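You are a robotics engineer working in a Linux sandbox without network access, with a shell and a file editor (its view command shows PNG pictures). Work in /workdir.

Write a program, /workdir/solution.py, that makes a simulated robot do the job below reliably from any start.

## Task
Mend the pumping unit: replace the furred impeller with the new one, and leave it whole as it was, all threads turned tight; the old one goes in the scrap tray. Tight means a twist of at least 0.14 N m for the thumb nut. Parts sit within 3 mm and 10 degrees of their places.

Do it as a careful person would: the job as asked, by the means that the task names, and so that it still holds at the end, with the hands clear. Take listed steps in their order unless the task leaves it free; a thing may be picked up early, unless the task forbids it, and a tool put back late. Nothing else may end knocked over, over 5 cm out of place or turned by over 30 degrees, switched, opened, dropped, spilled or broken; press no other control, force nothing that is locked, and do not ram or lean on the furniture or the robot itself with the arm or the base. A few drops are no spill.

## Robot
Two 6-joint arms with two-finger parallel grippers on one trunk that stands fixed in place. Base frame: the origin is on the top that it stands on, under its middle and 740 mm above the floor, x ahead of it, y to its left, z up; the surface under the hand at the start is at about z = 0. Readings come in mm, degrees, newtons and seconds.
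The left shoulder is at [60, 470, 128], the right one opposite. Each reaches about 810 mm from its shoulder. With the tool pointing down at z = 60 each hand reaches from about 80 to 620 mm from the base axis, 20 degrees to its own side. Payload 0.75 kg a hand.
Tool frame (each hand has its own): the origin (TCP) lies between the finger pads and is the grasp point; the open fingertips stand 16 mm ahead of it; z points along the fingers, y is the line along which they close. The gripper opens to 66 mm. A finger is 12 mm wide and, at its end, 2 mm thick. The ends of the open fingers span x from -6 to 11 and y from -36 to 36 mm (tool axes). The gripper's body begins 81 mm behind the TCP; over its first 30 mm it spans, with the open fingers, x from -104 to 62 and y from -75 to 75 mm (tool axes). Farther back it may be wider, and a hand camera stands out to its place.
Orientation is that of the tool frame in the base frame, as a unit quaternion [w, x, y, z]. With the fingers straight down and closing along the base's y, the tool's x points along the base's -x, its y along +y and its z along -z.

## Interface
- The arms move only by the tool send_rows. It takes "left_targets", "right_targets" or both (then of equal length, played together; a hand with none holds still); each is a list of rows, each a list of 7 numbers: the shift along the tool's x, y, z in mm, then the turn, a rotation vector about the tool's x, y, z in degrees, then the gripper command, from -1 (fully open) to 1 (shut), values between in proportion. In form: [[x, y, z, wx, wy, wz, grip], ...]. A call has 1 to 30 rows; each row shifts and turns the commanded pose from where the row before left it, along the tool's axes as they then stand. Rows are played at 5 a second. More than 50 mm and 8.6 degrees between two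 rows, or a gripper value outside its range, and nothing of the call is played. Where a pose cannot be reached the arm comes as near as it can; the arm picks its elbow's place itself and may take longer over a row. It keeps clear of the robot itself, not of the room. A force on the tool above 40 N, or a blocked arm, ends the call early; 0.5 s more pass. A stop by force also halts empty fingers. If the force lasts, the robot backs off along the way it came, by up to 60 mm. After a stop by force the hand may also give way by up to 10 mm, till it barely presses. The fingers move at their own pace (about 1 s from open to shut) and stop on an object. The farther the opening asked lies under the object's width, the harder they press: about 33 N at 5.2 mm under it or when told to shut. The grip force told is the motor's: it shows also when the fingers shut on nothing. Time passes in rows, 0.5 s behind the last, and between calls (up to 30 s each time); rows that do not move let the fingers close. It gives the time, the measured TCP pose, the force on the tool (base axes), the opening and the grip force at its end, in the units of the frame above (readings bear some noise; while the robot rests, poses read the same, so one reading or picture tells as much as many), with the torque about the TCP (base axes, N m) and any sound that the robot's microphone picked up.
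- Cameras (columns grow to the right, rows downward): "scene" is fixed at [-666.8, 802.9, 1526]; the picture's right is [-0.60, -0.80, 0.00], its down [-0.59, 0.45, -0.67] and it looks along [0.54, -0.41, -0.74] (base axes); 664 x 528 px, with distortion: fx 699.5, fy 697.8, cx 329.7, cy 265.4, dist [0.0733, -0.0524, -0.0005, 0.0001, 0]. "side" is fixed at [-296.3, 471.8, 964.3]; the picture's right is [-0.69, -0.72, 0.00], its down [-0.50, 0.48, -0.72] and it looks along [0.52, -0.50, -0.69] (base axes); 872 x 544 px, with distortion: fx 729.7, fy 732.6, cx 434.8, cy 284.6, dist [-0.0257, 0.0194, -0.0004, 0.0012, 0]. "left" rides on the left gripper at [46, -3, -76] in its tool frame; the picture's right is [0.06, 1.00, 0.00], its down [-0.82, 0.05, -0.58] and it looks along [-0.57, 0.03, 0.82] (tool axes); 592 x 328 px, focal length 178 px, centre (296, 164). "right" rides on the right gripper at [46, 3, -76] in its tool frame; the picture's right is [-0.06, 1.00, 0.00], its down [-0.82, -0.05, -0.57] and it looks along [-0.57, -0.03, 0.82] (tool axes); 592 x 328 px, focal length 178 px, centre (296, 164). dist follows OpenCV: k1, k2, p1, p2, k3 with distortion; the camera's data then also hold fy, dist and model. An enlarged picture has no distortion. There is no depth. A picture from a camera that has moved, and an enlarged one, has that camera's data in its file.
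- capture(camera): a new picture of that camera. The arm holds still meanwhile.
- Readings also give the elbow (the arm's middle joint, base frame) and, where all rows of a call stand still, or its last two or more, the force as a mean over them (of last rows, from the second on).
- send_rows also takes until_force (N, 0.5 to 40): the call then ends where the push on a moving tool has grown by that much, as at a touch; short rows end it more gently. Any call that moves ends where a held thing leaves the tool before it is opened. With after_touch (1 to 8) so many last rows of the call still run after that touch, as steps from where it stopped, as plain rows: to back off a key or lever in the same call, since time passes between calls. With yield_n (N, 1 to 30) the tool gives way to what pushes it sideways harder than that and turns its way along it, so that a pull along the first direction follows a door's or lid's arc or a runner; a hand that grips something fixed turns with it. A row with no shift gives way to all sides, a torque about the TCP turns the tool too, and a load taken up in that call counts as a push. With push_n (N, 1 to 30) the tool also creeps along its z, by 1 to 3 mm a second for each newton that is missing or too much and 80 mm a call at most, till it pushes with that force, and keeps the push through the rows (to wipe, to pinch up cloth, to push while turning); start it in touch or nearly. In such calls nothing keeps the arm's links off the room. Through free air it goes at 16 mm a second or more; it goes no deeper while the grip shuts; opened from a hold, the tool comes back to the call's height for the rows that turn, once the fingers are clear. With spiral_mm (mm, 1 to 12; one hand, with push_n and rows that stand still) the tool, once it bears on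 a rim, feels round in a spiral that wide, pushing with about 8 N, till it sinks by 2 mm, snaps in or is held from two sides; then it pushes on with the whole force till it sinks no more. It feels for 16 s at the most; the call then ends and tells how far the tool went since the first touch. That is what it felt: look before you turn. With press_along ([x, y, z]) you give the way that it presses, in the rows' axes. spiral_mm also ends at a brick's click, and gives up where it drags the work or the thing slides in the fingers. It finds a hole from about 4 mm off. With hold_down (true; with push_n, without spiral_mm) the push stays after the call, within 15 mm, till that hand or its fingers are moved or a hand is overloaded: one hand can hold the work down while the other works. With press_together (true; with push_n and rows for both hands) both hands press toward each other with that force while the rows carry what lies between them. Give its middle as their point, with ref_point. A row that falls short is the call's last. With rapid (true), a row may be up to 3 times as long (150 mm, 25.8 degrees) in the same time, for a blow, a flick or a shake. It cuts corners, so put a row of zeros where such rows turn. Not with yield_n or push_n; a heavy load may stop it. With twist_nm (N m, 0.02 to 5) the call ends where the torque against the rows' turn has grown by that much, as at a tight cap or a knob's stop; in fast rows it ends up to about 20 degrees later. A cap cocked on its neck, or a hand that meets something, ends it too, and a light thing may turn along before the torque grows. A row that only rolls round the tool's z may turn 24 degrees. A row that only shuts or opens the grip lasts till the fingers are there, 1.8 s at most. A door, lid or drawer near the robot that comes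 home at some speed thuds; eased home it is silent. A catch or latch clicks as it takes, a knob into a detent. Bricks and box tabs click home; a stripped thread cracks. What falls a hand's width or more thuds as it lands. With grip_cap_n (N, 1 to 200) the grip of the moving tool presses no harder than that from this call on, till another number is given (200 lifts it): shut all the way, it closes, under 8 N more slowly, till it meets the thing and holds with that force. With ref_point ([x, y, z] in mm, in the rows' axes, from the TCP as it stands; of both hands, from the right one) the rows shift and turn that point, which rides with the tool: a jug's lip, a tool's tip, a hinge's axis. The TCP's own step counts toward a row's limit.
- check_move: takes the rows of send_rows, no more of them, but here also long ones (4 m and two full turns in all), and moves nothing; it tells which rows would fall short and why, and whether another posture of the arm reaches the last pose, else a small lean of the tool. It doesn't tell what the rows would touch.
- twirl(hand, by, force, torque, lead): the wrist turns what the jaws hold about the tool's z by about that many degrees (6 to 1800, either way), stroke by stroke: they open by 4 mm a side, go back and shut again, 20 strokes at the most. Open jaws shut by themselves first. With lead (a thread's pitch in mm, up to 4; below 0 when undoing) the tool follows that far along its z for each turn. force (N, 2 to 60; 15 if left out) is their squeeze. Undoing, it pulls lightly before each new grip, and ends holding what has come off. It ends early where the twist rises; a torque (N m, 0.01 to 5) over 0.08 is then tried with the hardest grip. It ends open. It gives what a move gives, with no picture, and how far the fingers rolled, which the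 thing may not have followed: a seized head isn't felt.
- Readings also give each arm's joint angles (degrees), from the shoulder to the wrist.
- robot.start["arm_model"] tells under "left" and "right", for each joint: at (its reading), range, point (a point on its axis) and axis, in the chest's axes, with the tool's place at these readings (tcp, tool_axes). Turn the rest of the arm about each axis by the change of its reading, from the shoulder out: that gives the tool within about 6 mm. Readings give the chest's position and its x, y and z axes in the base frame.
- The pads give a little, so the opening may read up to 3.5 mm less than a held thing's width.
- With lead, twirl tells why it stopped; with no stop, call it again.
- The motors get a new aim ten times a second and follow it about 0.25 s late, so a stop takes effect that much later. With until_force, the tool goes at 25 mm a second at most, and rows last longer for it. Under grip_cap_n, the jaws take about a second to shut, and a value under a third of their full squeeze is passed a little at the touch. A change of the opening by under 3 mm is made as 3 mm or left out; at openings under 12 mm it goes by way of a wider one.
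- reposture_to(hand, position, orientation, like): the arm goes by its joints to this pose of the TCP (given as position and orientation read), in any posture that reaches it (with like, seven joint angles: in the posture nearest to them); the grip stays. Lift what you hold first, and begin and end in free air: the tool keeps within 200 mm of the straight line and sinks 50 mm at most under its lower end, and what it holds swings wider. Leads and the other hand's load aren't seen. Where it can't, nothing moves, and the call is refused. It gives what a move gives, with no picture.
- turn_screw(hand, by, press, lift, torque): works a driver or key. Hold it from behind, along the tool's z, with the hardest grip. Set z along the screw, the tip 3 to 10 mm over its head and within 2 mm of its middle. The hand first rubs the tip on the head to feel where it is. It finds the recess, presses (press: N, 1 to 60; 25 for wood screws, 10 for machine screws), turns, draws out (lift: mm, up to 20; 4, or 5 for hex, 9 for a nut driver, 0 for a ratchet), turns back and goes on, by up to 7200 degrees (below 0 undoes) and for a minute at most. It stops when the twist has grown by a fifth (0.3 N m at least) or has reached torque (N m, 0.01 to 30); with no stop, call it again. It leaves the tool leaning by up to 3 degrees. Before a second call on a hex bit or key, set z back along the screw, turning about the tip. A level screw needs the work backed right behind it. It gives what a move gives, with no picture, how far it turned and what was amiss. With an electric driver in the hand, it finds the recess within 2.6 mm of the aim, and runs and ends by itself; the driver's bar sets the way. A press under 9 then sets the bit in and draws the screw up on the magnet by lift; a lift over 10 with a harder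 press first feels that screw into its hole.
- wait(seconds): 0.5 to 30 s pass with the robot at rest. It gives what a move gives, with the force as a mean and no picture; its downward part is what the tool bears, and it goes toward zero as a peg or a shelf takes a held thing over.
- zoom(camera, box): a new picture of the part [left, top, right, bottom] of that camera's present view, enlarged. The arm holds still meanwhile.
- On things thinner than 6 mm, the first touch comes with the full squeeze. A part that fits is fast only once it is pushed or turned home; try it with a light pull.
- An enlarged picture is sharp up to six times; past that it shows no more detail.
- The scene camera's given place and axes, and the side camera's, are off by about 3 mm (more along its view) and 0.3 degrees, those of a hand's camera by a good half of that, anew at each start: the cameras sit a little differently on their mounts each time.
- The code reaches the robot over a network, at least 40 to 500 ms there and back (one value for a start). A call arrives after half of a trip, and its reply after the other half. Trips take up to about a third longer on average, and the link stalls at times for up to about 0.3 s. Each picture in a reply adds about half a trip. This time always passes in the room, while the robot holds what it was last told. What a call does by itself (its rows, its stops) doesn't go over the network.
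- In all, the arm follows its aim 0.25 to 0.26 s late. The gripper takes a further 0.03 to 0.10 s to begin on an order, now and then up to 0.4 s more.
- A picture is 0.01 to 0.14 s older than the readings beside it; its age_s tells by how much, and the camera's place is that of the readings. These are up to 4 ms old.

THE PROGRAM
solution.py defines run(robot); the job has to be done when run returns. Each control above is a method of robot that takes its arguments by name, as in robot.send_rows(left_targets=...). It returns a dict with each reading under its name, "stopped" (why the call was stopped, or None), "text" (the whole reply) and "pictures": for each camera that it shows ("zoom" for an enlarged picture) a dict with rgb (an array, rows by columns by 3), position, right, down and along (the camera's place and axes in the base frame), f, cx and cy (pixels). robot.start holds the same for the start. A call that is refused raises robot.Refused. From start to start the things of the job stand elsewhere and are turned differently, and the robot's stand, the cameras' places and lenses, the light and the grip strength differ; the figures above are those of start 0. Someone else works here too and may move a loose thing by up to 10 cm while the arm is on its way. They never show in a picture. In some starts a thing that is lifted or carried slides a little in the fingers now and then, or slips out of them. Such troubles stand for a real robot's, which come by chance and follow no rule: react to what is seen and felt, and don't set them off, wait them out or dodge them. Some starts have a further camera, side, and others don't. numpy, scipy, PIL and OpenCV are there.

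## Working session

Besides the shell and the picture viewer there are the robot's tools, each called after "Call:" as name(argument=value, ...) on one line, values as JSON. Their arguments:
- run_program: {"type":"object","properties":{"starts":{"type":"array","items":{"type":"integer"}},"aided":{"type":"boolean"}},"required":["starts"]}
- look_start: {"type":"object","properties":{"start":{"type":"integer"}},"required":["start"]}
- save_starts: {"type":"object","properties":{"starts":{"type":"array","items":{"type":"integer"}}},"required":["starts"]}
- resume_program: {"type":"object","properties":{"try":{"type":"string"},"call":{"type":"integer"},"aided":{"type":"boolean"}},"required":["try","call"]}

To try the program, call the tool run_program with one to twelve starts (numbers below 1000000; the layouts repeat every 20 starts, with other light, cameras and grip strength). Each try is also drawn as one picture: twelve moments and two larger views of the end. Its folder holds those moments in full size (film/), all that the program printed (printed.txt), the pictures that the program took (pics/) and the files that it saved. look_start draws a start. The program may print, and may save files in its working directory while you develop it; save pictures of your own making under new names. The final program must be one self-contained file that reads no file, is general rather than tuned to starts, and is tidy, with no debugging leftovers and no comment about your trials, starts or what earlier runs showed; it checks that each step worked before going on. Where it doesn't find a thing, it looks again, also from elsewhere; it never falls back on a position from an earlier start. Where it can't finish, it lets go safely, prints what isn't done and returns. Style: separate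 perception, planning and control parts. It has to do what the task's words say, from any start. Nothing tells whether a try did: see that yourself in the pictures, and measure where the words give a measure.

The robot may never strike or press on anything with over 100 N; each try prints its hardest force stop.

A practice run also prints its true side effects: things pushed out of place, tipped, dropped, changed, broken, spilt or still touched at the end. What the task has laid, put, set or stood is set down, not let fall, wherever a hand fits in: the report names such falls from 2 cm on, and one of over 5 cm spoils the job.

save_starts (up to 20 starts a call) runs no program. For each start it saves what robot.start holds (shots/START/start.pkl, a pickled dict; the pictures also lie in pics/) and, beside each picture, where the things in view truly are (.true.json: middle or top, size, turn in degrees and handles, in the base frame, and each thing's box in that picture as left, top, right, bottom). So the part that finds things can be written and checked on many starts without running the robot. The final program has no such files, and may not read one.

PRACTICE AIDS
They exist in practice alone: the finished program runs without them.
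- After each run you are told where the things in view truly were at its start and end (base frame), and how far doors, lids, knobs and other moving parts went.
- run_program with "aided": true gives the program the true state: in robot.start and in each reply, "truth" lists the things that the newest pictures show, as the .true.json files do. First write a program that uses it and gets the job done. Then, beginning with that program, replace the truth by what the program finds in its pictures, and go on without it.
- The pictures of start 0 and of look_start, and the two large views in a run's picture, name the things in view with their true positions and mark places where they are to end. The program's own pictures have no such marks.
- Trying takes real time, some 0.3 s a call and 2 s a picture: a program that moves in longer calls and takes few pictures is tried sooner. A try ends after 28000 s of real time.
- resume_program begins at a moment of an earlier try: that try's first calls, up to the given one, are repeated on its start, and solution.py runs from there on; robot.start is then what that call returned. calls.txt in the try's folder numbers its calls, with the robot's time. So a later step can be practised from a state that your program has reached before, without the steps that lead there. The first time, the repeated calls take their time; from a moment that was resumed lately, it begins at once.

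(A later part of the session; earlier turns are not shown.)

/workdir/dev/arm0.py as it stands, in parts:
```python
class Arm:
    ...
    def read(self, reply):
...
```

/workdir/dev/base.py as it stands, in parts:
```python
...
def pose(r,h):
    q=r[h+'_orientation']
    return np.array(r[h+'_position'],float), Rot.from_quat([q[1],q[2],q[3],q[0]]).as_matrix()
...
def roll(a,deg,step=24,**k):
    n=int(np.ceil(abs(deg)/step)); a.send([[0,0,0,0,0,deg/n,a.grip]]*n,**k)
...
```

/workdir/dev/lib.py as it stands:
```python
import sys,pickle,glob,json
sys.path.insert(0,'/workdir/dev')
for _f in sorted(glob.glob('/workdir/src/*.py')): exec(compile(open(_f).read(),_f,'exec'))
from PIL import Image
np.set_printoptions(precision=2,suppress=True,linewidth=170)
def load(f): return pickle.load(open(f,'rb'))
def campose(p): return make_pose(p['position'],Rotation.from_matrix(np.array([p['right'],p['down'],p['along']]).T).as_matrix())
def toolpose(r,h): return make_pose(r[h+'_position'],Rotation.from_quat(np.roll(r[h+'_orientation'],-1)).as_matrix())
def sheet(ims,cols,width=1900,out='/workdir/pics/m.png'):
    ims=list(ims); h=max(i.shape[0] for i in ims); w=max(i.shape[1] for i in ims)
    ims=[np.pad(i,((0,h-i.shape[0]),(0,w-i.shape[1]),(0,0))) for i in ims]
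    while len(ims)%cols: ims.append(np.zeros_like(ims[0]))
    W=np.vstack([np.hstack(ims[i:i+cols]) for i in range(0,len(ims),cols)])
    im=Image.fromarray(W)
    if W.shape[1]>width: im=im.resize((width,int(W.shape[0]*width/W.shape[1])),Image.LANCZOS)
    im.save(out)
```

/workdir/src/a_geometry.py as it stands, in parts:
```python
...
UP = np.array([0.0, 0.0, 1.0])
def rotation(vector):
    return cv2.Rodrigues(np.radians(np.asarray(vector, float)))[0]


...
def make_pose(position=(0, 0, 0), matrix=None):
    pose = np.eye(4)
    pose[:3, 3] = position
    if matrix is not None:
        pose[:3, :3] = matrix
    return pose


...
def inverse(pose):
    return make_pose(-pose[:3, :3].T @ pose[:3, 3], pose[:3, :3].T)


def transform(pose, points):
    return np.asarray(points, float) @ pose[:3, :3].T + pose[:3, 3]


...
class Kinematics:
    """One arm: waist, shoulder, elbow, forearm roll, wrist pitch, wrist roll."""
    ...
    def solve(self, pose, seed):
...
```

View /workdir/pics/m.png

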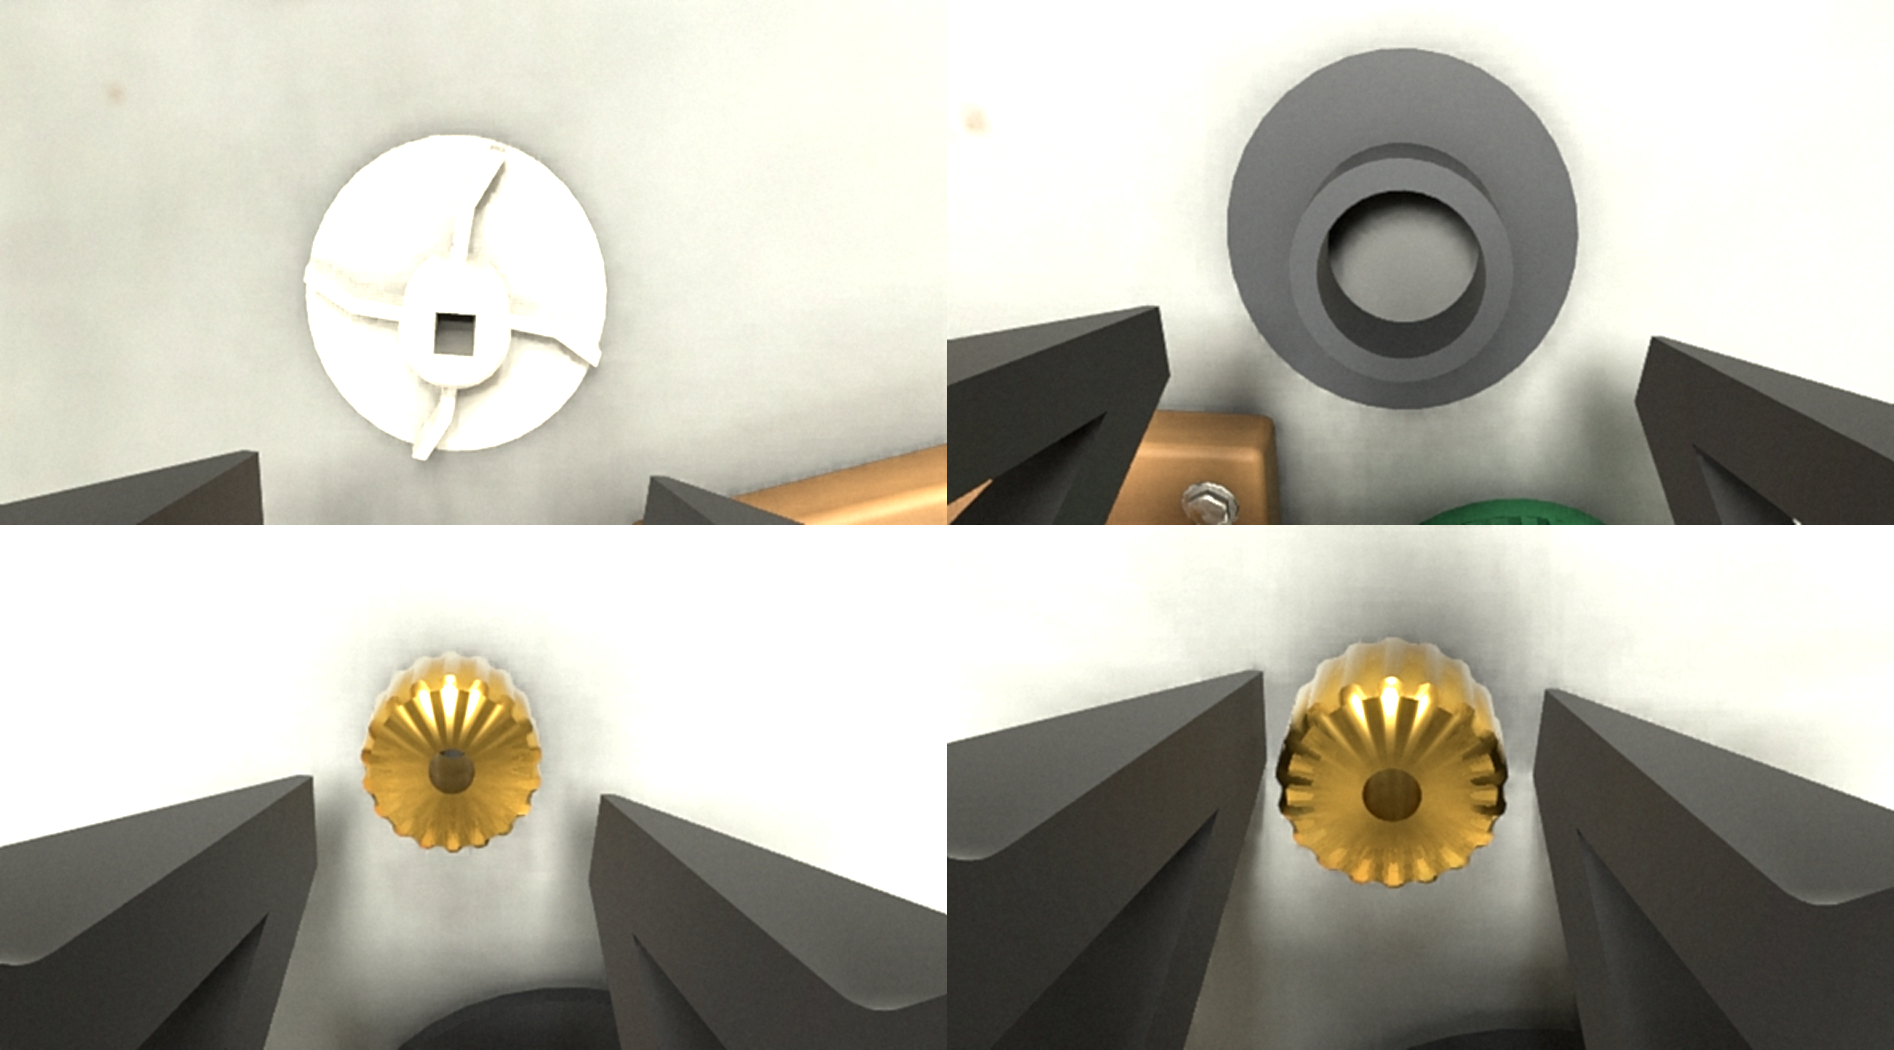

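```bash
cd /workdir; python3 - <<'E'
exec(open('/workdir/dev/lib.py').read())
for s in range(20):
    st=load(f'shots/{s}/start.pkl')
    o=[]
    for h in ('left','right'):
        K=Kinematics(st['arm_model'][h],np.eye(4))
        o+=[(inverse(toolpose(st,h))@campose(st['pictures'][h]))[:3,3],round(K.hand_length,1),round(K.stretch,1),st[h+'_opening']]
    print(s,*o)
for s in (20,21,22,25):
    d=load(f'runs/029_start{s}/survey.pkl')
    print(s,d['side'],[(inverse(l['pose'])@campose(l['pic']))[:3,3] for l in d['log'][:4]])
E
```

```text
0 [ 45.95  -2.64 -76.43] 199.8 605.9 65.9 [ 46.65   2.75 -75.44] 199.8 606.0 65.9
1 [ 46.16  -1.89 -76.34] 199.7 605.8 66.0 [ 46.21   2.81 -75.53] 199.7 605.9 66.0
2 [ 46.06  -3.69 -76.74] 199.7 605.8 66.0 [ 46.8    2.69 -75.42] 199.7 605.9 66.0
3 [ 46.82  -3.51 -76.23] 199.7 605.9 66.0 [ 46.39   3.04 -75.03] 199.8 605.9 66.0
4 [ 47.15  -3.24 -76.62] 199.8 605.9 65.9 [ 46.8    2.89 -75.25] 199.8 605.9 65.9
5 [ 46.2   -3.13 -76.34] 199.7 605.9 65.9 [ 46.45   2.64 -75.54] 199.8 605.9 65.9
6 [ 46.56  -1.79 -76.24] 199.7 605.9 66.1 [ 46.25   2.84 -75.36] 199.7 605.9 66.1
7 [ 46.36  -2.14 -76.73] 199.7 605.9 65.9 [ 46.65   2.69 -75.25] 199.8 605.8 65.9
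8 [ 47.42  -3.25 -76.33] 199.7 605.9 66.0 [ 46.3    2.55 -75.42] 199.8 605.9 66.0
9 [ 47.89  -2.49 -76.12] 199.8 605.9 65.9 [ 46.2    2.95 -75.27] 199.7 605.9 65.9
10 [ 46.61  -3.49 -76.64] 199.7 605.9 65.9 [ 46.45   2.89 -75.55] 199.7 605.9 65.9
11 [ 45.86  -1.89 -76.43] 199.8 605.9 66.0 [ 46.54   2.68 -75.53] 199.8 605.9 66.0
12 [ 47.05  -3.35 -76.61] 199.8 605.8 66.0 [ 46.55   2.75 -75.43] 199.7 605.9 66.0
13 [ 45.51  -2.85 -76.43] 199.7 605.9 66.1 [ 46.5    2.75 -75.34] 199.7 605.9 66.1
14 [ 46.06  -3.75 -76.43] 199.7 605.8 66.0 [ 46.25   2.89 -75.64] 199.8 605.9 66.0
15 [ 46.76  -1.83 -76.54] 199.7 605.8 66.0 [ 46.44   2.49 -74.84] 199.7 605.9 66.0
16 [ 46.77  -1.65 -76.82] 199.7 605.8 65.9 [ 46.57   2.67 -75.54] 199.8 605.9 65.9
17 [ 45.51  -2.45 -76.34] 199.7 605.9 66.0 [ 46.5    2.59 -75.44] 199.7 605.9 66.0
18 [ 46.76  -2.15 -76.73] 199.8 605.8 66.0 [ 46.4    2.34 -75.53] 199.7 605.9 66.0
19 [ 46.7   -3.38 -76.16] 199.7 605.8 66.0 [ 46.45   2.89 -75.55] 199.7 605.9 66.0
20 right [array([ 46.6 ,   2.75, -75.5 ]), array([ 46.9 ,   2.95, -75.59]), array([ 46.56,   3.27, -75.48]), array([ 46.4 ,   2.94, -75.49])]
21 left [array([ 47.  ,  -2.62, -76.68]), array([ 47.84,  -2.88, -76.81]), array([ 46.52,  -1.77, -76.54]), array([ 45.72,  -2.32, -76.33])]
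22 left [array([ 45.8 ,  -3.37, -76.39]), array([ 45.39,  -3.46, -76.24]), array([ 47.39,  -3.67, -76.42]), array([ 47.08,  -2.58, -76.41])]
25 left [array([ 47.12,  -2.49, -76.54]), array([ 46.98,  -2.2 , -76.66]), array([ 46.1 ,  -2.03, -76.12]), array([ 45.45,  -2.79, -76.32])]
```

```bash
cd /workdir; cat > src/b_edges.py <<'E'


# ----------------------------------------------------------------------------
# Perception: pictures, and models fitted to the edges in them
# ----------------------------------------------------------------------------

LIGHT, WARM, GREEN = np.eye(3)


class View:
    """A picture, white-balanced on the grey table, with the pose of its camera."""

    def __init__(self, picture, pose=None):
        axes = np.array([picture["right"], picture["down"], picture["along"]]).T
        self.pose = make_pose(picture["position"], axes) if pose is None else pose
        self.focal = np.array([picture["f"], picture.get("fy", picture["f"])], float)
        self.centre = np.array([picture["cx"], picture["cy"]], float) - 0.5
        self.lens = picture.get("dist")
        self.raw = picture["rgb"]
        self.size = np.array(self.raw.shape[1::-1])
        self.blocked = np.zeros(self.raw.shape[:2], np.uint8)
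        rgb = cv2.GaussianBlur(self.raw.astype(np.float32), (0, 0), 0.7) + 2
        red, green, blue = cv2.split(rgb / self.grey_of(rgb))
        self.layers = cv2.merge([(red + green + blue) / 3, red - blue, green - (red + blue) / 2])

    @staticmethod
    def grey_of(rgb):
        pixels = rgb[::3, ::3].reshape(-1, 3)
        level = pixels.mean(1)
        tint = np.log(pixels / level[:, None])
        grey = np.zeros(3)
        for spread in (0.3, 0.2, 0.1):
            near = np.abs(tint - grey).max(1) < spread
            if near.sum() < 50:
                break
            near &= level >= np.percentile(level[near], 90) * 0.55
            grey = np.median(tint[near], axis=0)
        return np.exp(grey).astype(np.float32)

    @property
    def eye(self):
        return self.pose[:3, 3]

    def project(self, points):
        local = (np.asarray(points, float) - self.eye) @ self.pose[:3, :3]
        flat = local[..., :2] / np.maximum(local[..., 2:], 1e-3)
        if self.lens is not None:
            k1, k2, p1, p2, k3 = self.lens
            x, y = np.moveaxis(np.clip(flat, -1.2, 1.2), -1, 0)
            r2 = x * x + y * y
            gain = 1 + k1 * r2 + k2 * r2**2 + k3 * r2**3
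            flat = np.stack([x * gain + 2 * p1 * x * y + p2 * (r2 + 2 * x * x),
                             y * gain + p1 * (r2 + 2 * y * y) + 2 * p2 * x * y], -1)
        return flat * self.focal + self.centre

    def sample(self, pixels):
        """The layers at a 2-D array of pixels; NaN where the picture doesn't show them."""
        grid = np.clip(pixels, -9, 9999).astype(np.float32)
        values = cv2.remap(self.layers, grid, None, cv2.INTER_LINEAR, borderMode=cv2.BORDER_REPLICATE)
        blocked = cv2.remap(self.blocked, grid, None, cv2.INTER_NEAREST, borderValue=1)
        values[blocked > 0] = np.nan
        return values

    def block(self, points, margin=0.0):
        """Marks the convex hull of these points as hidden."""
        hull = cv2.convexHull(np.clip(self.project(points), -9999, 9999).astype(np.int32))
        cv2.fillConvexPoly(self.blocked, hull, 1)
        cv2.polylines(self.blocked, [hull], True, 1, max(1, int(2 * margin * self.focal[0])))


class Edges:
    """Points on a model's edges. Seen from above, the inner side is left of `along`.

    `layer` names what is higher on the inner side; with `either`, it may also be lower.
    """

    def __init__(self, points, along, layer, either=False):
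        self.points = np.asarray(points, float)
        self.along = np.broadcast_to(along, self.points.shape)
        self.layer = np.broadcast_to(layer, self.points.shape)
        self.either = np.broadcast_to(either, len(self.points))

    def __len__(self):
        return len(self.points)

    def __getitem__(self, keep):
        return Edges(self.points[keep], self.along[keep], self.layer[keep], self.either[keep])

    def __add__(self, other):
        fields = ("points", "along", "layer", "either")
        return Edges(*(np.concatenate([getattr(self, f), getattr(other, f)]) for f in fields))

    def behind(self, eye, *discs):
        """Without the points that these discs (radius, height) about the z axis hide."""
        keep = np.ones(len(self), bool)
        for radius, height in discs:
            share = (height - eye[2]) / (self.points[:, 2] - eye[2])
            crossing = eye[:2] + (self.points[:, :2] - eye[:2]) * share[:, None]
            keep &= (share >= 1) | (np.linalg.norm(crossing, axis=1) > radius)
        return self[keep]

    def through(self, eye, radius, height):
        """Only the points that are seen through this round opening."""
        share = (height - eye[2]) / (self.points[:, 2] - eye[2])
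        crossing = eye[:2] + (self.points[:, :2] - eye[:2]) * share[:, None]
        return self[np.linalg.norm(crossing, axis=1) < radius]


def circle(radius, height, layer, count=48, centre=(0, 0), either=False):
    angles = np.arange(count) * 2 * np.pi / count
    cos, sin, zero = np.cos(angles), np.sin(angles), np.zeros(count)
    points = np.c_[centre[0] + radius * cos, centre[1] + radius * sin, zero + height]
    return Edges(points, np.c_[-sin, cos, zero], layer, either)


def line(start, end, layer, count=12, either=False):
    start, end = np.array(start, float), np.array(end, float)
    points = start + (end - start) * ((np.arange(count) + 0.5) / count)[:, None]
    return Edges(points, (end - start) / np.linalg.norm(end - start), layer, either)


def facing(edges, eye):
    """For the points of an upright wall: by what sine it faces the eye."""
    sight = eye - edges.points
    return np.sum(np.cross(edges.along, UP) * sight, 1) / np.linalg.norm(sight, axis=1)


def cylinder(radius, bottom, top, eye, layer, count=48, either=False):
    """The outline of an upright cylinder: its foot where its wall is seen, else its top."""
    edges = circle(radius, top, layer, count, either=either)
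    edges.points[facing(edges, eye) > 0, 2] = bottom
    return edges


def rectangle(half_x, half_y, height, layer, inset, spacing):
    corners = np.array([[1, -1], [1, 1], [-1, 1], [-1, -1]]) * [half_x, half_y]
    sides = []
    for start, end in zip(corners, np.roll(corners, -1, 0)):
        length = np.linalg.norm(end - start)
        cut = (end - start) / length * inset
        sides.append(line([*(start + cut), height], [*(end - cut), height], layer, int(length / spacing)))
    return sum(sides[1:], sides[0])


def match_edges(view, pose, edges, reach):
    """Seeks each edge within `reach` mm of where the pose puts it.

    Returns the places found, the edges' normals in the picture, and their contrast.
    """
    points = transform(pose, edges.points)
    pixels = view.project(points)
    along = view.project(points + edges.along @ pose[:3, :3].T * 0.1) - pixels
    normals = np.c_[-along[:, 1], along[:, 0]] / (np.linalg.norm(along, axis=1)[:, None] + 1e-9)
    spans = np.maximum(2.0, reach * view.focal[0] / np.linalg.norm(points - view.eye, axis=1))
    widest = int(np.ceil(spans.max()))
    steps = np.arange(-widest - 3, widest + 4)
    values = view.sample(pixels[:, None] + normals[:, None] * steps[:, None])
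    profile = np.einsum("nsk,nk->ns", values, edges.layer)
    light = values[..., 0]
    slope = (profile[:, :-4] + profile[:, 1:-3] - profile[:, 3:-1] - profile[:, 4:])
    slope /= light[:, :-4] + light[:, 4:] + 20
    slope = np.nan_to_num(np.where(edges.either[:, None], np.abs(slope), slope), nan=np.inf)
    before, here, after = slope[:, :-2], slope[:, 1:-1], slope[:, 2:]
    offsets = steps[3:-3]
    peak = np.isfinite(here) & (here >= before) & (here > after) & (np.abs(offsets) <= spans[:, None])
    score = np.where(peak, np.sqrt(np.clip(here, 0, 1)), 0) * np.exp(-((offsets / spans[:, None]) ** 2))
    pick = np.arange(len(edges)), score.argmax(1)
    found = score[pick] > 0
    before, here, after = (np.where(found, side[pick], fill) for side, fill in ((before, 0), (here, 1), (after, 0)))
    offset = offsets[pick[1]] + 0.5 * (before - after) / (before - 2 * here + after)
    shown = np.isfinite(light[:, widest + 3])
    contrast = np.where(shown, np.where(found, here, 0), np.nan)
    return pixels + normals * offset[:, None], normals, contrast


class Fit:
    """A model's pose as fitted; `share` is the part of its edges in view that were found."""

    def __init__(self, pose, share, count):
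        self.pose, self.share, self.count = pose, share, count


def fit_model(view, model, guess, slack, reaches, faint=0.03):
    """Fits a model (a function of the eye's place in its frame that gives its edges).

    `slack` tells how far the guess may be off along and about the model's axes.
    """
    moved, slack = np.zeros(6), np.asarray(slack, float)

    def pose_at(change):
        return guess @ make_pose(change[:3], rotation(change[3:]))

    for reach in reaches:
        edges = model(transform(inverse(pose_at(moved)), view.eye))
        if len(edges) < 8:
            return Fit(guess, 0.0, 0)
        places, normals, contrast = match_edges(view, pose_at(moved), edges, reach)
        shown = np.isfinite(contrast).sum()
        found = np.nan_to_num(contrast) > faint
        if found.sum() < 8:
            return Fit(guess, 0.0, 0)
        points, places, normals = edges.points[found], places[found], normals[found]
        trust = np.minimum(1.0, contrast[found] / (4 * faint))
        per_mm = view.focal[0] / np.linalg.norm(transform(guess, points) - view.eye, axis=1)
        scatter = np.maximum(0.5, 0.2 * reach * per_mm)

        def misses(change):
            return np.sum((view.project(transform(pose_at(change), points)) - places) * normals, 1) / scatter

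        for _ in range(5):
            miss = misses(moved)
            slopes = np.array([misses(moved + step) - miss for step in np.eye(6) * 0.01]).T / 0.01
            weights = trust / (1 + miss**2) ** 2
            curvature = slopes.T @ (slopes * weights[:, None]) + np.diag(slack**-2)
            moved = moved - np.linalg.solve(curvature, slopes.T @ (weights * miss) + moved / slack**2)
    count = int((np.abs(misses(moved) * scatter) < np.maximum(1.2, 0.3 * per_mm)).sum())
    return Fit(pose_at(moved), count / shown, count)
E
cat >> dev/lib.py <<'E'
def overlay(view,pose,model,reach=1.,scale=2,gain=None,match=True):
    im=view.raw.astype(np.float32); g=gain or 170/np.percentile(im,80)
    im=np.clip(im*g,0,255).astype(np.uint8); im[view.blocked>0]=(im[view.blocked>0]*.6+[0,0,60]).astype(np.uint8)
    im=cv2.resize(im,None,fx=scale,fy=scale,interpolation=cv2.INTER_CUBIC)
    e=model(transform(inverse(pose),view.eye)); px=view.project(transform(pose,e.points))
    pl,n,c=match_edges(view,pose,e,reach)
    f=lambda p:tuple(int(x) for x in np.clip(((p+.5)*scale-.5)*16,-1e6,1e6))
    for p,q,cc in zip(px,pl,c):
        ok=np.isfinite(cc) and cc>.03
        cv2.circle(im,f(p),24,(255,255,0) if ok and np.linalg.norm(p-q)<1.2 else (255,0,255),-1,cv2.LINE_AA,4)
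        if ok and match and np.linalg.norm(p-q)>=1.2: cv2.line(im,f(p),f(q),(255,0,0),1,cv2.LINE_AA,4)
    return im
def mount(h):
    s=1 if h=='left' else -1
    return make_pose([46.5,-2.75*s,-75.45],Rotation.from_matrix([[0.06*s,-0.8168,-0.5738],[0.9982,0.0491*s,0.0343*s],[0,-0.5748,0.8183]]).as_matrix())
E
python3 - <<'E'
exec(open('/workdir/dev/lib.py').read())
# finger corners picked by hand, put on the inner-face plane
for f,pts in (('026_start9/k0',[(1158,307),(1169,375),(1107,524),(1150,306),(947,357),(1653,338),(1636,401),(1672,524),(1661,337),(1893,404)]),('022_start9/i2',[(1262,671),(1264,762),(1189,1049),(1254,670),(947,744),(1546,689),(1533,775),(1587,1049),(1553,688),(1893,812)])):
    d=load(f'runs/{f}.pkl'); p=d['pic']; M=mount('left'); o=d['state']['left_opening']
    for i,(x,y) in enumerate(pts):
        x=(x-947)/1.6; y=(y-(525 if 'i2' in f else 0))/1.6
        r=M[:3,:3]@[(x-p['cx'])/p['f'],(y-p['cy'])/p['f'],1]; e=M[:3,3]
        yy=o/2*(1 if i>4 else -1)
        print(f,i,'z=16:',e+r*(16-e[2])/r[2],' face:',e+r*(yy-e[1])/r[1])
E
```

```text
026_start9/k0 0 z=16: [ 11.21 -35.05  16.  ]  face: [ 13.51 -32.95  10.06]
026_start9/k0 1 z=16: [  1.52 -34.98  16.  ]  face: [  4.35 -32.95  10.25]
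026_start9/k0 2 z=16: [-25.16 -48.47  16.  ]  face: [ -0.83 -32.95 -15.05]
026_start9/k0 3 z=16: [ 11.29 -36.07  16.  ]  face: [ 14.58 -32.95   7.43]
026_start9/k0 4 z=16: [  2.4  -64.83  16.  ]  face: [ 25.05 -32.95 -30.96]
026_start9/k0 5 z=16: [10.88 30.63 16.  ]  face: [ 8.4  32.95 22.36]
026_start9/k0 6 z=16: [ 1.44 30.54 16.  ]  face: [-1.83 32.95 22.63]
026_start9/k0 7 z=16: [-19.76  41.32  16.  ]  face: [-7.18 32.95 -1.36]
026_start9/k0 8 z=16: [11.08 31.67 16.  ]  face: [ 9.76 32.95 19.41]
026_start9/k0 9 z=16: [ 3.16 67.11 16.  ]  face: [ 24.35  32.95 -28.71]
022_start9/i2 0 z=16: [ 11.33 -16.73  16.  ]  face: [ 16.68 -14.6    2.08]
022_start9/i2 1 z=16: [  1.2  -16.89  16.  ]  face: [  8.54 -14.6    1.18]
022_start9/i2 2 z=16: [-41.53 -28.39  16.  ]  face: [  5.82 -14.6  -33.19]
022_start9/i2 3 z=16: [ 11.39 -17.53  16.  ]  face: [ 18.35 -14.6   -2.14]
022_start9/i2 4 z=16: [  1.28 -50.41  16.  ]  face: [ 35.26 -14.6  -52.71]
022_start9/i2 5 z=16: [11.16 12.23 16.  ]  face: [ 5.57 14.6  30.49]
022_start9/i2 6 z=16: [ 1.39 12.16 16.  ]  face: [-6.   14.6  30.99]
022_start9/i2 7 z=16: [-38.35  24.55  16.  ]  face: [ -7.42  14.6  -17.34]
022_start9/i2 8 z=16: [11.31 12.93 16.  ]  face: [ 7.56 14.6  25.75]
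022_start9/i2 9 z=16: [-0.73 52.7  16.  ]  face: [ 31.72  14.6  -46.83]
```

```bash
cd /workdir; python3 - <<'E'
exec(open('/workdir/dev/lib.py').read())
obs={'far':[],'near':[]}
for f,pts in (('026_start9/k0',[(1107,524),(947,357),(1672,524),(1893,404)]),('022_start9/i2',[(1189,1049),(947,744),(1587,1049),(1893,812)])):
    d=load(f'runs/{f}.pkl'); p=d['pic']; M=mount('left'); M[1,3]+=2.25; o=d['state']['left_opening']
    for i,(x,y) in enumerate(pts):
        x=(x-947)/1.6; y=(y-(525 if 'i2' in f else 0))/1.6
        r=M[:3,:3]@[(x-p['cx'])/p['f'],(y-p['cy'])/p['f'],1]; e=M[:3,3].copy(); s=1 if i>1 else -1
        r[1]*=s; e[1]=e[1]*s-o/2
        obs['near' if i%2 else 'far'].append((e,r))
for k,P in (('far',np.array([1.35,0,16])),('near',np.array([11.3,1,16]))):
    N=np.array([np.cross(r,P-e)/np.linalg.norm(np.cross(r,P-e)) for e,r in obs[k]])
    u,s,v=np.linalg.svd(N); print(k,v[-1]/-v[-1][2],s)
E
```

```text
far [-0.44  0.11 -1.  ] [1.99 0.2  0.02]
near [ 0.25  0.2  -1.  ] [2.   0.06 0.04]
```

```bash
cd /workdir; cat > src/c_models.py <<'E'


# ----------------------------------------------------------------------------
# Perception: the shapes of the fingers and of the pump's parts
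# ----------------------------------------------------------------------------

def finger_corners(opening, side):
    """A finger's outline as its camera sees it, from the far edge round to the near one."""
    far, near, outer = np.array([[1.35, 0, 16], [11.2, 0, 16], [11.3, 1, 16]])
    corners = np.array([far + [-17.6, 4.4, -40], far, near, outer, outer + [10, 8, -40]])
    return (corners + [0, opening / 2, 0]) * [1, side, 1]


def finger_edges(opening):
    edges = []
    for side in (1, -1):
        far_root, far, near, outer, root = finger_corners(opening, side)
        spans = [(far + (far_root - far) * 0.4, far), (far, near), (outer, outer + (root - outer) * 0.5)]
        edges += [line(*span[::side], -LIGHT, 14) for span in spans]
    return sum(edges[1:], edges[0])
E
python3 - <<'E'
exec(open('/workdir/dev/lib.py').read())
ims=[];R={'left':[],'right':[]}
for s in range(20):
    st=load(f'shots/{s}/start.pkl')
    for h in R:
        v=View(st['pictures'][h],mount(h)); m=lambda eye:finger_edges(st[h+'_opening'])
        f=fit_model(v,m,np.eye(4),[3,3,3,.01,.01,.01],[5,3,1.5,1]); R[h].append(np.r_[f.pose[:3,3],f.share])
        if s in(0,12): ims.append(overlay(v,f.pose,m,scale=3)[250:600,500:1300])
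for h in R: print(h,np.mean(R[h],0),np.std(R[h],0),np.min(R[h],0))
print(R['left'][9])
for s in (20,21,22,25,26,28,32,33,35,37):
    d=load(f'runs/029_start{s}/survey.pkl'); h=d['side']; r=[]
    m=lambda eye:finger_edges(d['start'][h+'_opening'])
    f0=fit_model(View(d['start']['pictures'][h],mount(h)),m,np.eye(4),[3,3,3,.01,.01,.01],[5,3,1.5,1])
    for l in d['log']:
        v=View(l['pic'],mount(h)); f=fit_model(v,m,np.eye(4),[3,3,3,.01,.01,.01],[5,3,1.5,1])
        if f.count>50: r.append(f.pose[:3,3])
    print(s,h,len(r),f0.pose[:3,3],np.mean(r,0),np.std(r,0))
    if s in(20,32): ims.append(overlay(v,f.pose,m,scale=2)[300:650,200:1000])
sheet(ims,2)
E
```

```text
left [0.07 0.22 0.11 0.17] [1.3  1.55 1.15 0.1 ] [-2.67 -2.85 -2.41  0.  ]
right [ 0.5  -0.06 -0.4   0.06] [1.34 0.73 0.99 0.07] [-1.72 -1.55 -3.48  0.  ]
[0.58 1.46 0.47 0.25]
20 right 0 [0. 0. 0.] nan nan
21 left 0 [ 0.81 -1.46  2.  ] nan nan
22 left 0 [ 0.4   0.17 -4.35] nan nan
25 left 0 [1.36 1.17 0.73] nan nan
26 left 0 [ 2.06  0.59 -1.36] nan nan
28 right 0 [0. 0. 0.] nan nan
32 right 0 [0. 0. 0.] nan nan
33 right 0 [0. 0. 0.] nan nan
35 left 0 [-0.18  2.14 -1.36] nan nan
37 left 0 [-0.36 -2.65 -2.3 ] nan nan
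numpy/_core/fromnumeric.py:3860: RuntimeWarning: Mean of empty slice.
  return _methods._mean(a, axis=axis, dtype=dtype,
numpy/_core/_methods.py:144: RuntimeWarning: invalid value encountered in scalar divide
  ret = ret.dtype.type(ret / rcount)
numpy/_core/_methods.py:222: RuntimeWarning: Degrees of freedom <= 0 for slice
  ret = _var(a, axis=axis, dtype=dtype, out=out, ddof=ddof,
numpy/_core/_methods.py:180: RuntimeWarning: invalid value encountered in divide
  arrmean = um.true_divide(arrmean, div, out=arrmean,
numpy/_core/_methods.py:214: RuntimeWarning: invalid value encountered in scalar divide
  ret = ret.dtype.type(ret / rcount)
```

View /workdir/pics/m.png

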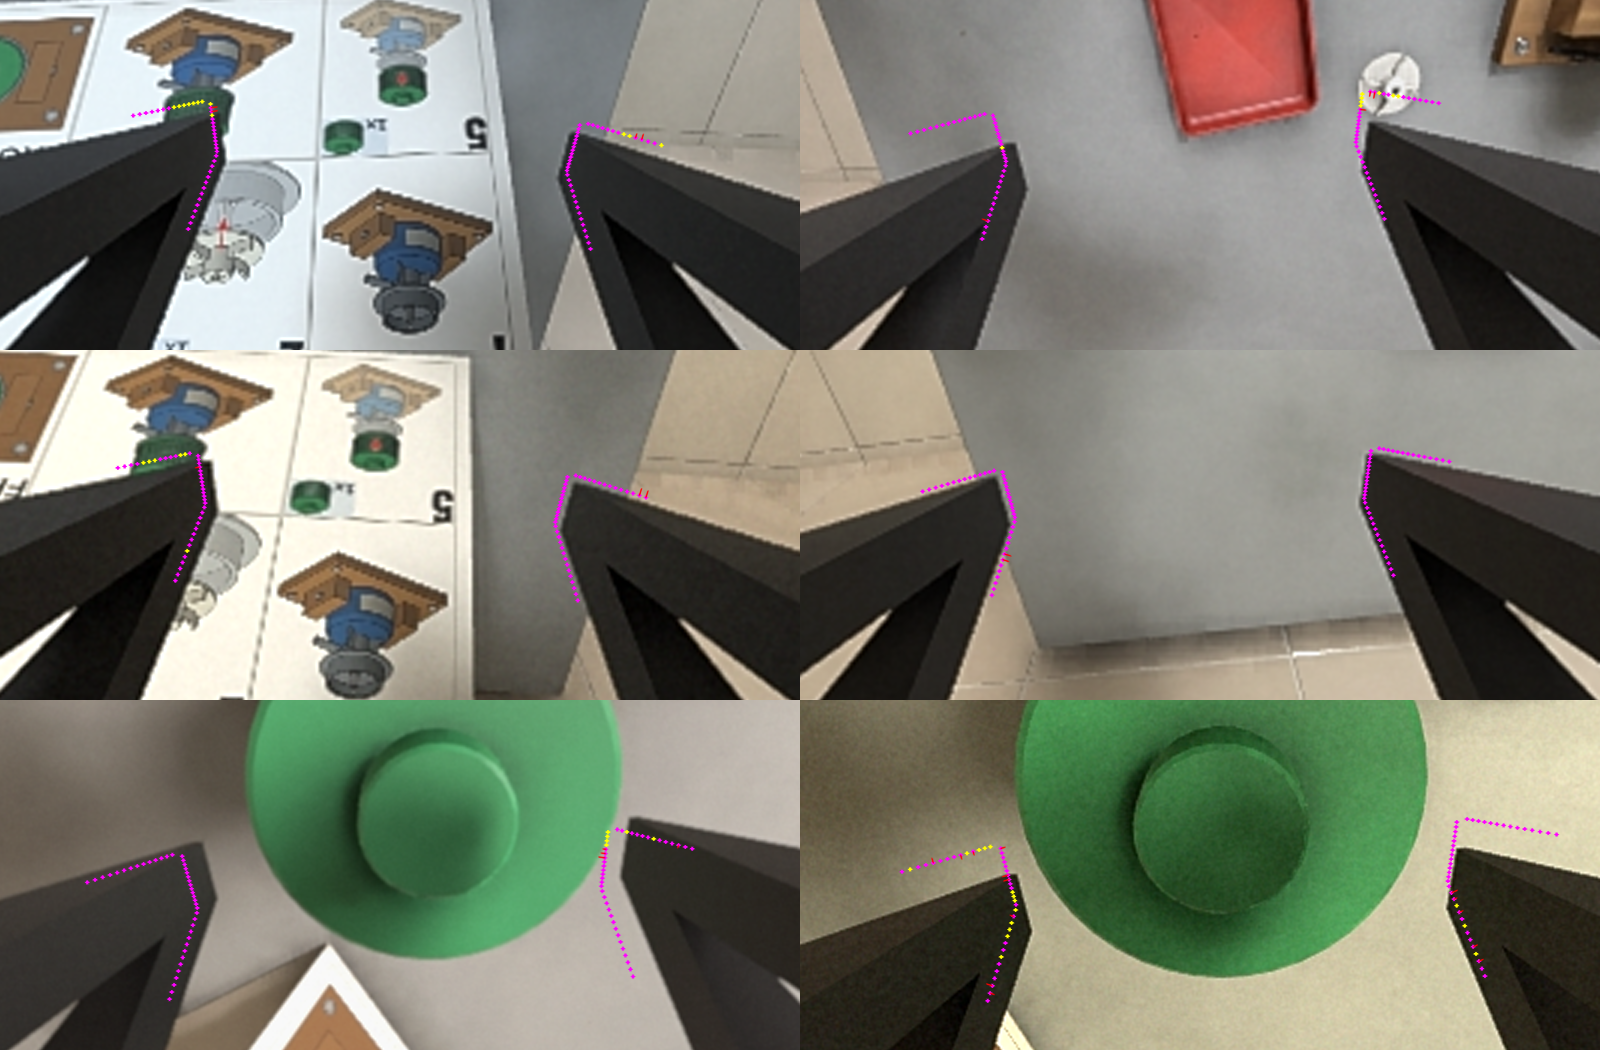

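```bash
cd /workdir; sed -i 's/span\[::side\]/span[::-side]/' src/c_models.py; cat > dev/t_fing.py <<'E'
exec(open('/workdir/dev/lib.py').read())
ims=[];R={'left':[],'right':[]}
for s in range(20):
    st=load(f'shots/{s}/start.pkl')
    for h in R:
        v=View(st['pictures'][h],mount(h)); m=lambda eye:finger_edges(st[h+'_opening'])
        f=fit_model(v,m,np.eye(4),[3,3,3,.01,.01,.01],[8,5,3,1.5,1]); R[h].append(np.r_[f.pose[:3,3],f.share])
        if s in(0,12): ims.append(overlay(v,f.pose,m,scale=3)[250:600,500:1300])
for h in R: print(h,np.mean(R[h],0),np.std(R[h],0),np.min(R[h],0),np.max(R[h],0))
print(R['left'][9])
for s in (20,21,22,25,26,28,32,33,35,37):
    d=load(f'runs/029_start{s}/survey.pkl'); h=d['side']; r=[]
    m=lambda eye:finger_edges(d['start'][h+'_opening'])
    f0=fit_model(View(d['start']['pictures'][h],mount(h)),m,np.eye(4),[3,3,3,.01,.01,.01],[8,5,3,1.5,1])
    for l in d['log']:
        v=View(l['pic'],mount(h)); f=fit_model(v,m,np.eye(4),[3,3,3,.01,.01,.01],[8,5,3,1.5,1])
        if f.count>50: r.append(f.pose[:3,3])
    print(s,h,len(r),f0.pose[:3,3],np.mean(r,0),np.std(r,0))
    if s in(20,32): ims.append(overlay(v,f.pose,m,scale=2)[300:650,200:1000])
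sheet(ims,2)
E
python3 dev/t_fing.py
```

```text
left [-1.91 -0.46 -0.35  0.97] [1.58 1.12 1.77 0.04] [-4.29 -2.56 -3.52  0.86] [0.79 1.26 3.57 1.  ]
right [-2.82  0.09 -0.08  0.98] [1.31 1.16 1.83 0.03] [-5.21 -1.59 -2.48  0.9 ] [-0.54  2.06  4.37  1.  ]
[-0.3  -2.25  0.31  0.94]
20 right 14 [-1.21  0.3   0.9 ] [-1.33  0.25  1.47] [0.02 0.03 0.09]
21 left 13 [-4.25  0.86  2.77] [-4.26  0.84  3.18] [0.03 0.04 0.07]
22 left 14 [-3.06  0.2   1.58] [-3.04  0.22  1.87] [0.03 0.01 0.02]
25 left 14 [-0.9   0.92  0.38] [-0.74  0.85  0.72] [0.05 0.04 0.14]
26 left 14 [-3.56 -0.4   2.28] [-3.58 -0.36  2.56] [0.02 0.03 0.09]
28 right 14 [-1.56 -1.47 -1.57] [-1.53 -1.54 -1.16] [0.1  0.03 0.07]
32 right 13 [-3.57  1.81 -0.48] [-3.65  1.76 -0.22] [0.03 0.03 0.09]
33 right 14 [-1.32  0.15 -0.7 ] [-1.35  0.13 -0.46] [0.02 0.02 0.05]
35 left 14 [-4.52  0.08  2.39] [-4.51  0.08  3.1 ] [0.03 0.03 0.12]
37 left 14 [-1.48  0.17 -3.17] [-1.51  0.13 -2.91] [0.02 0.02 0.06]
```

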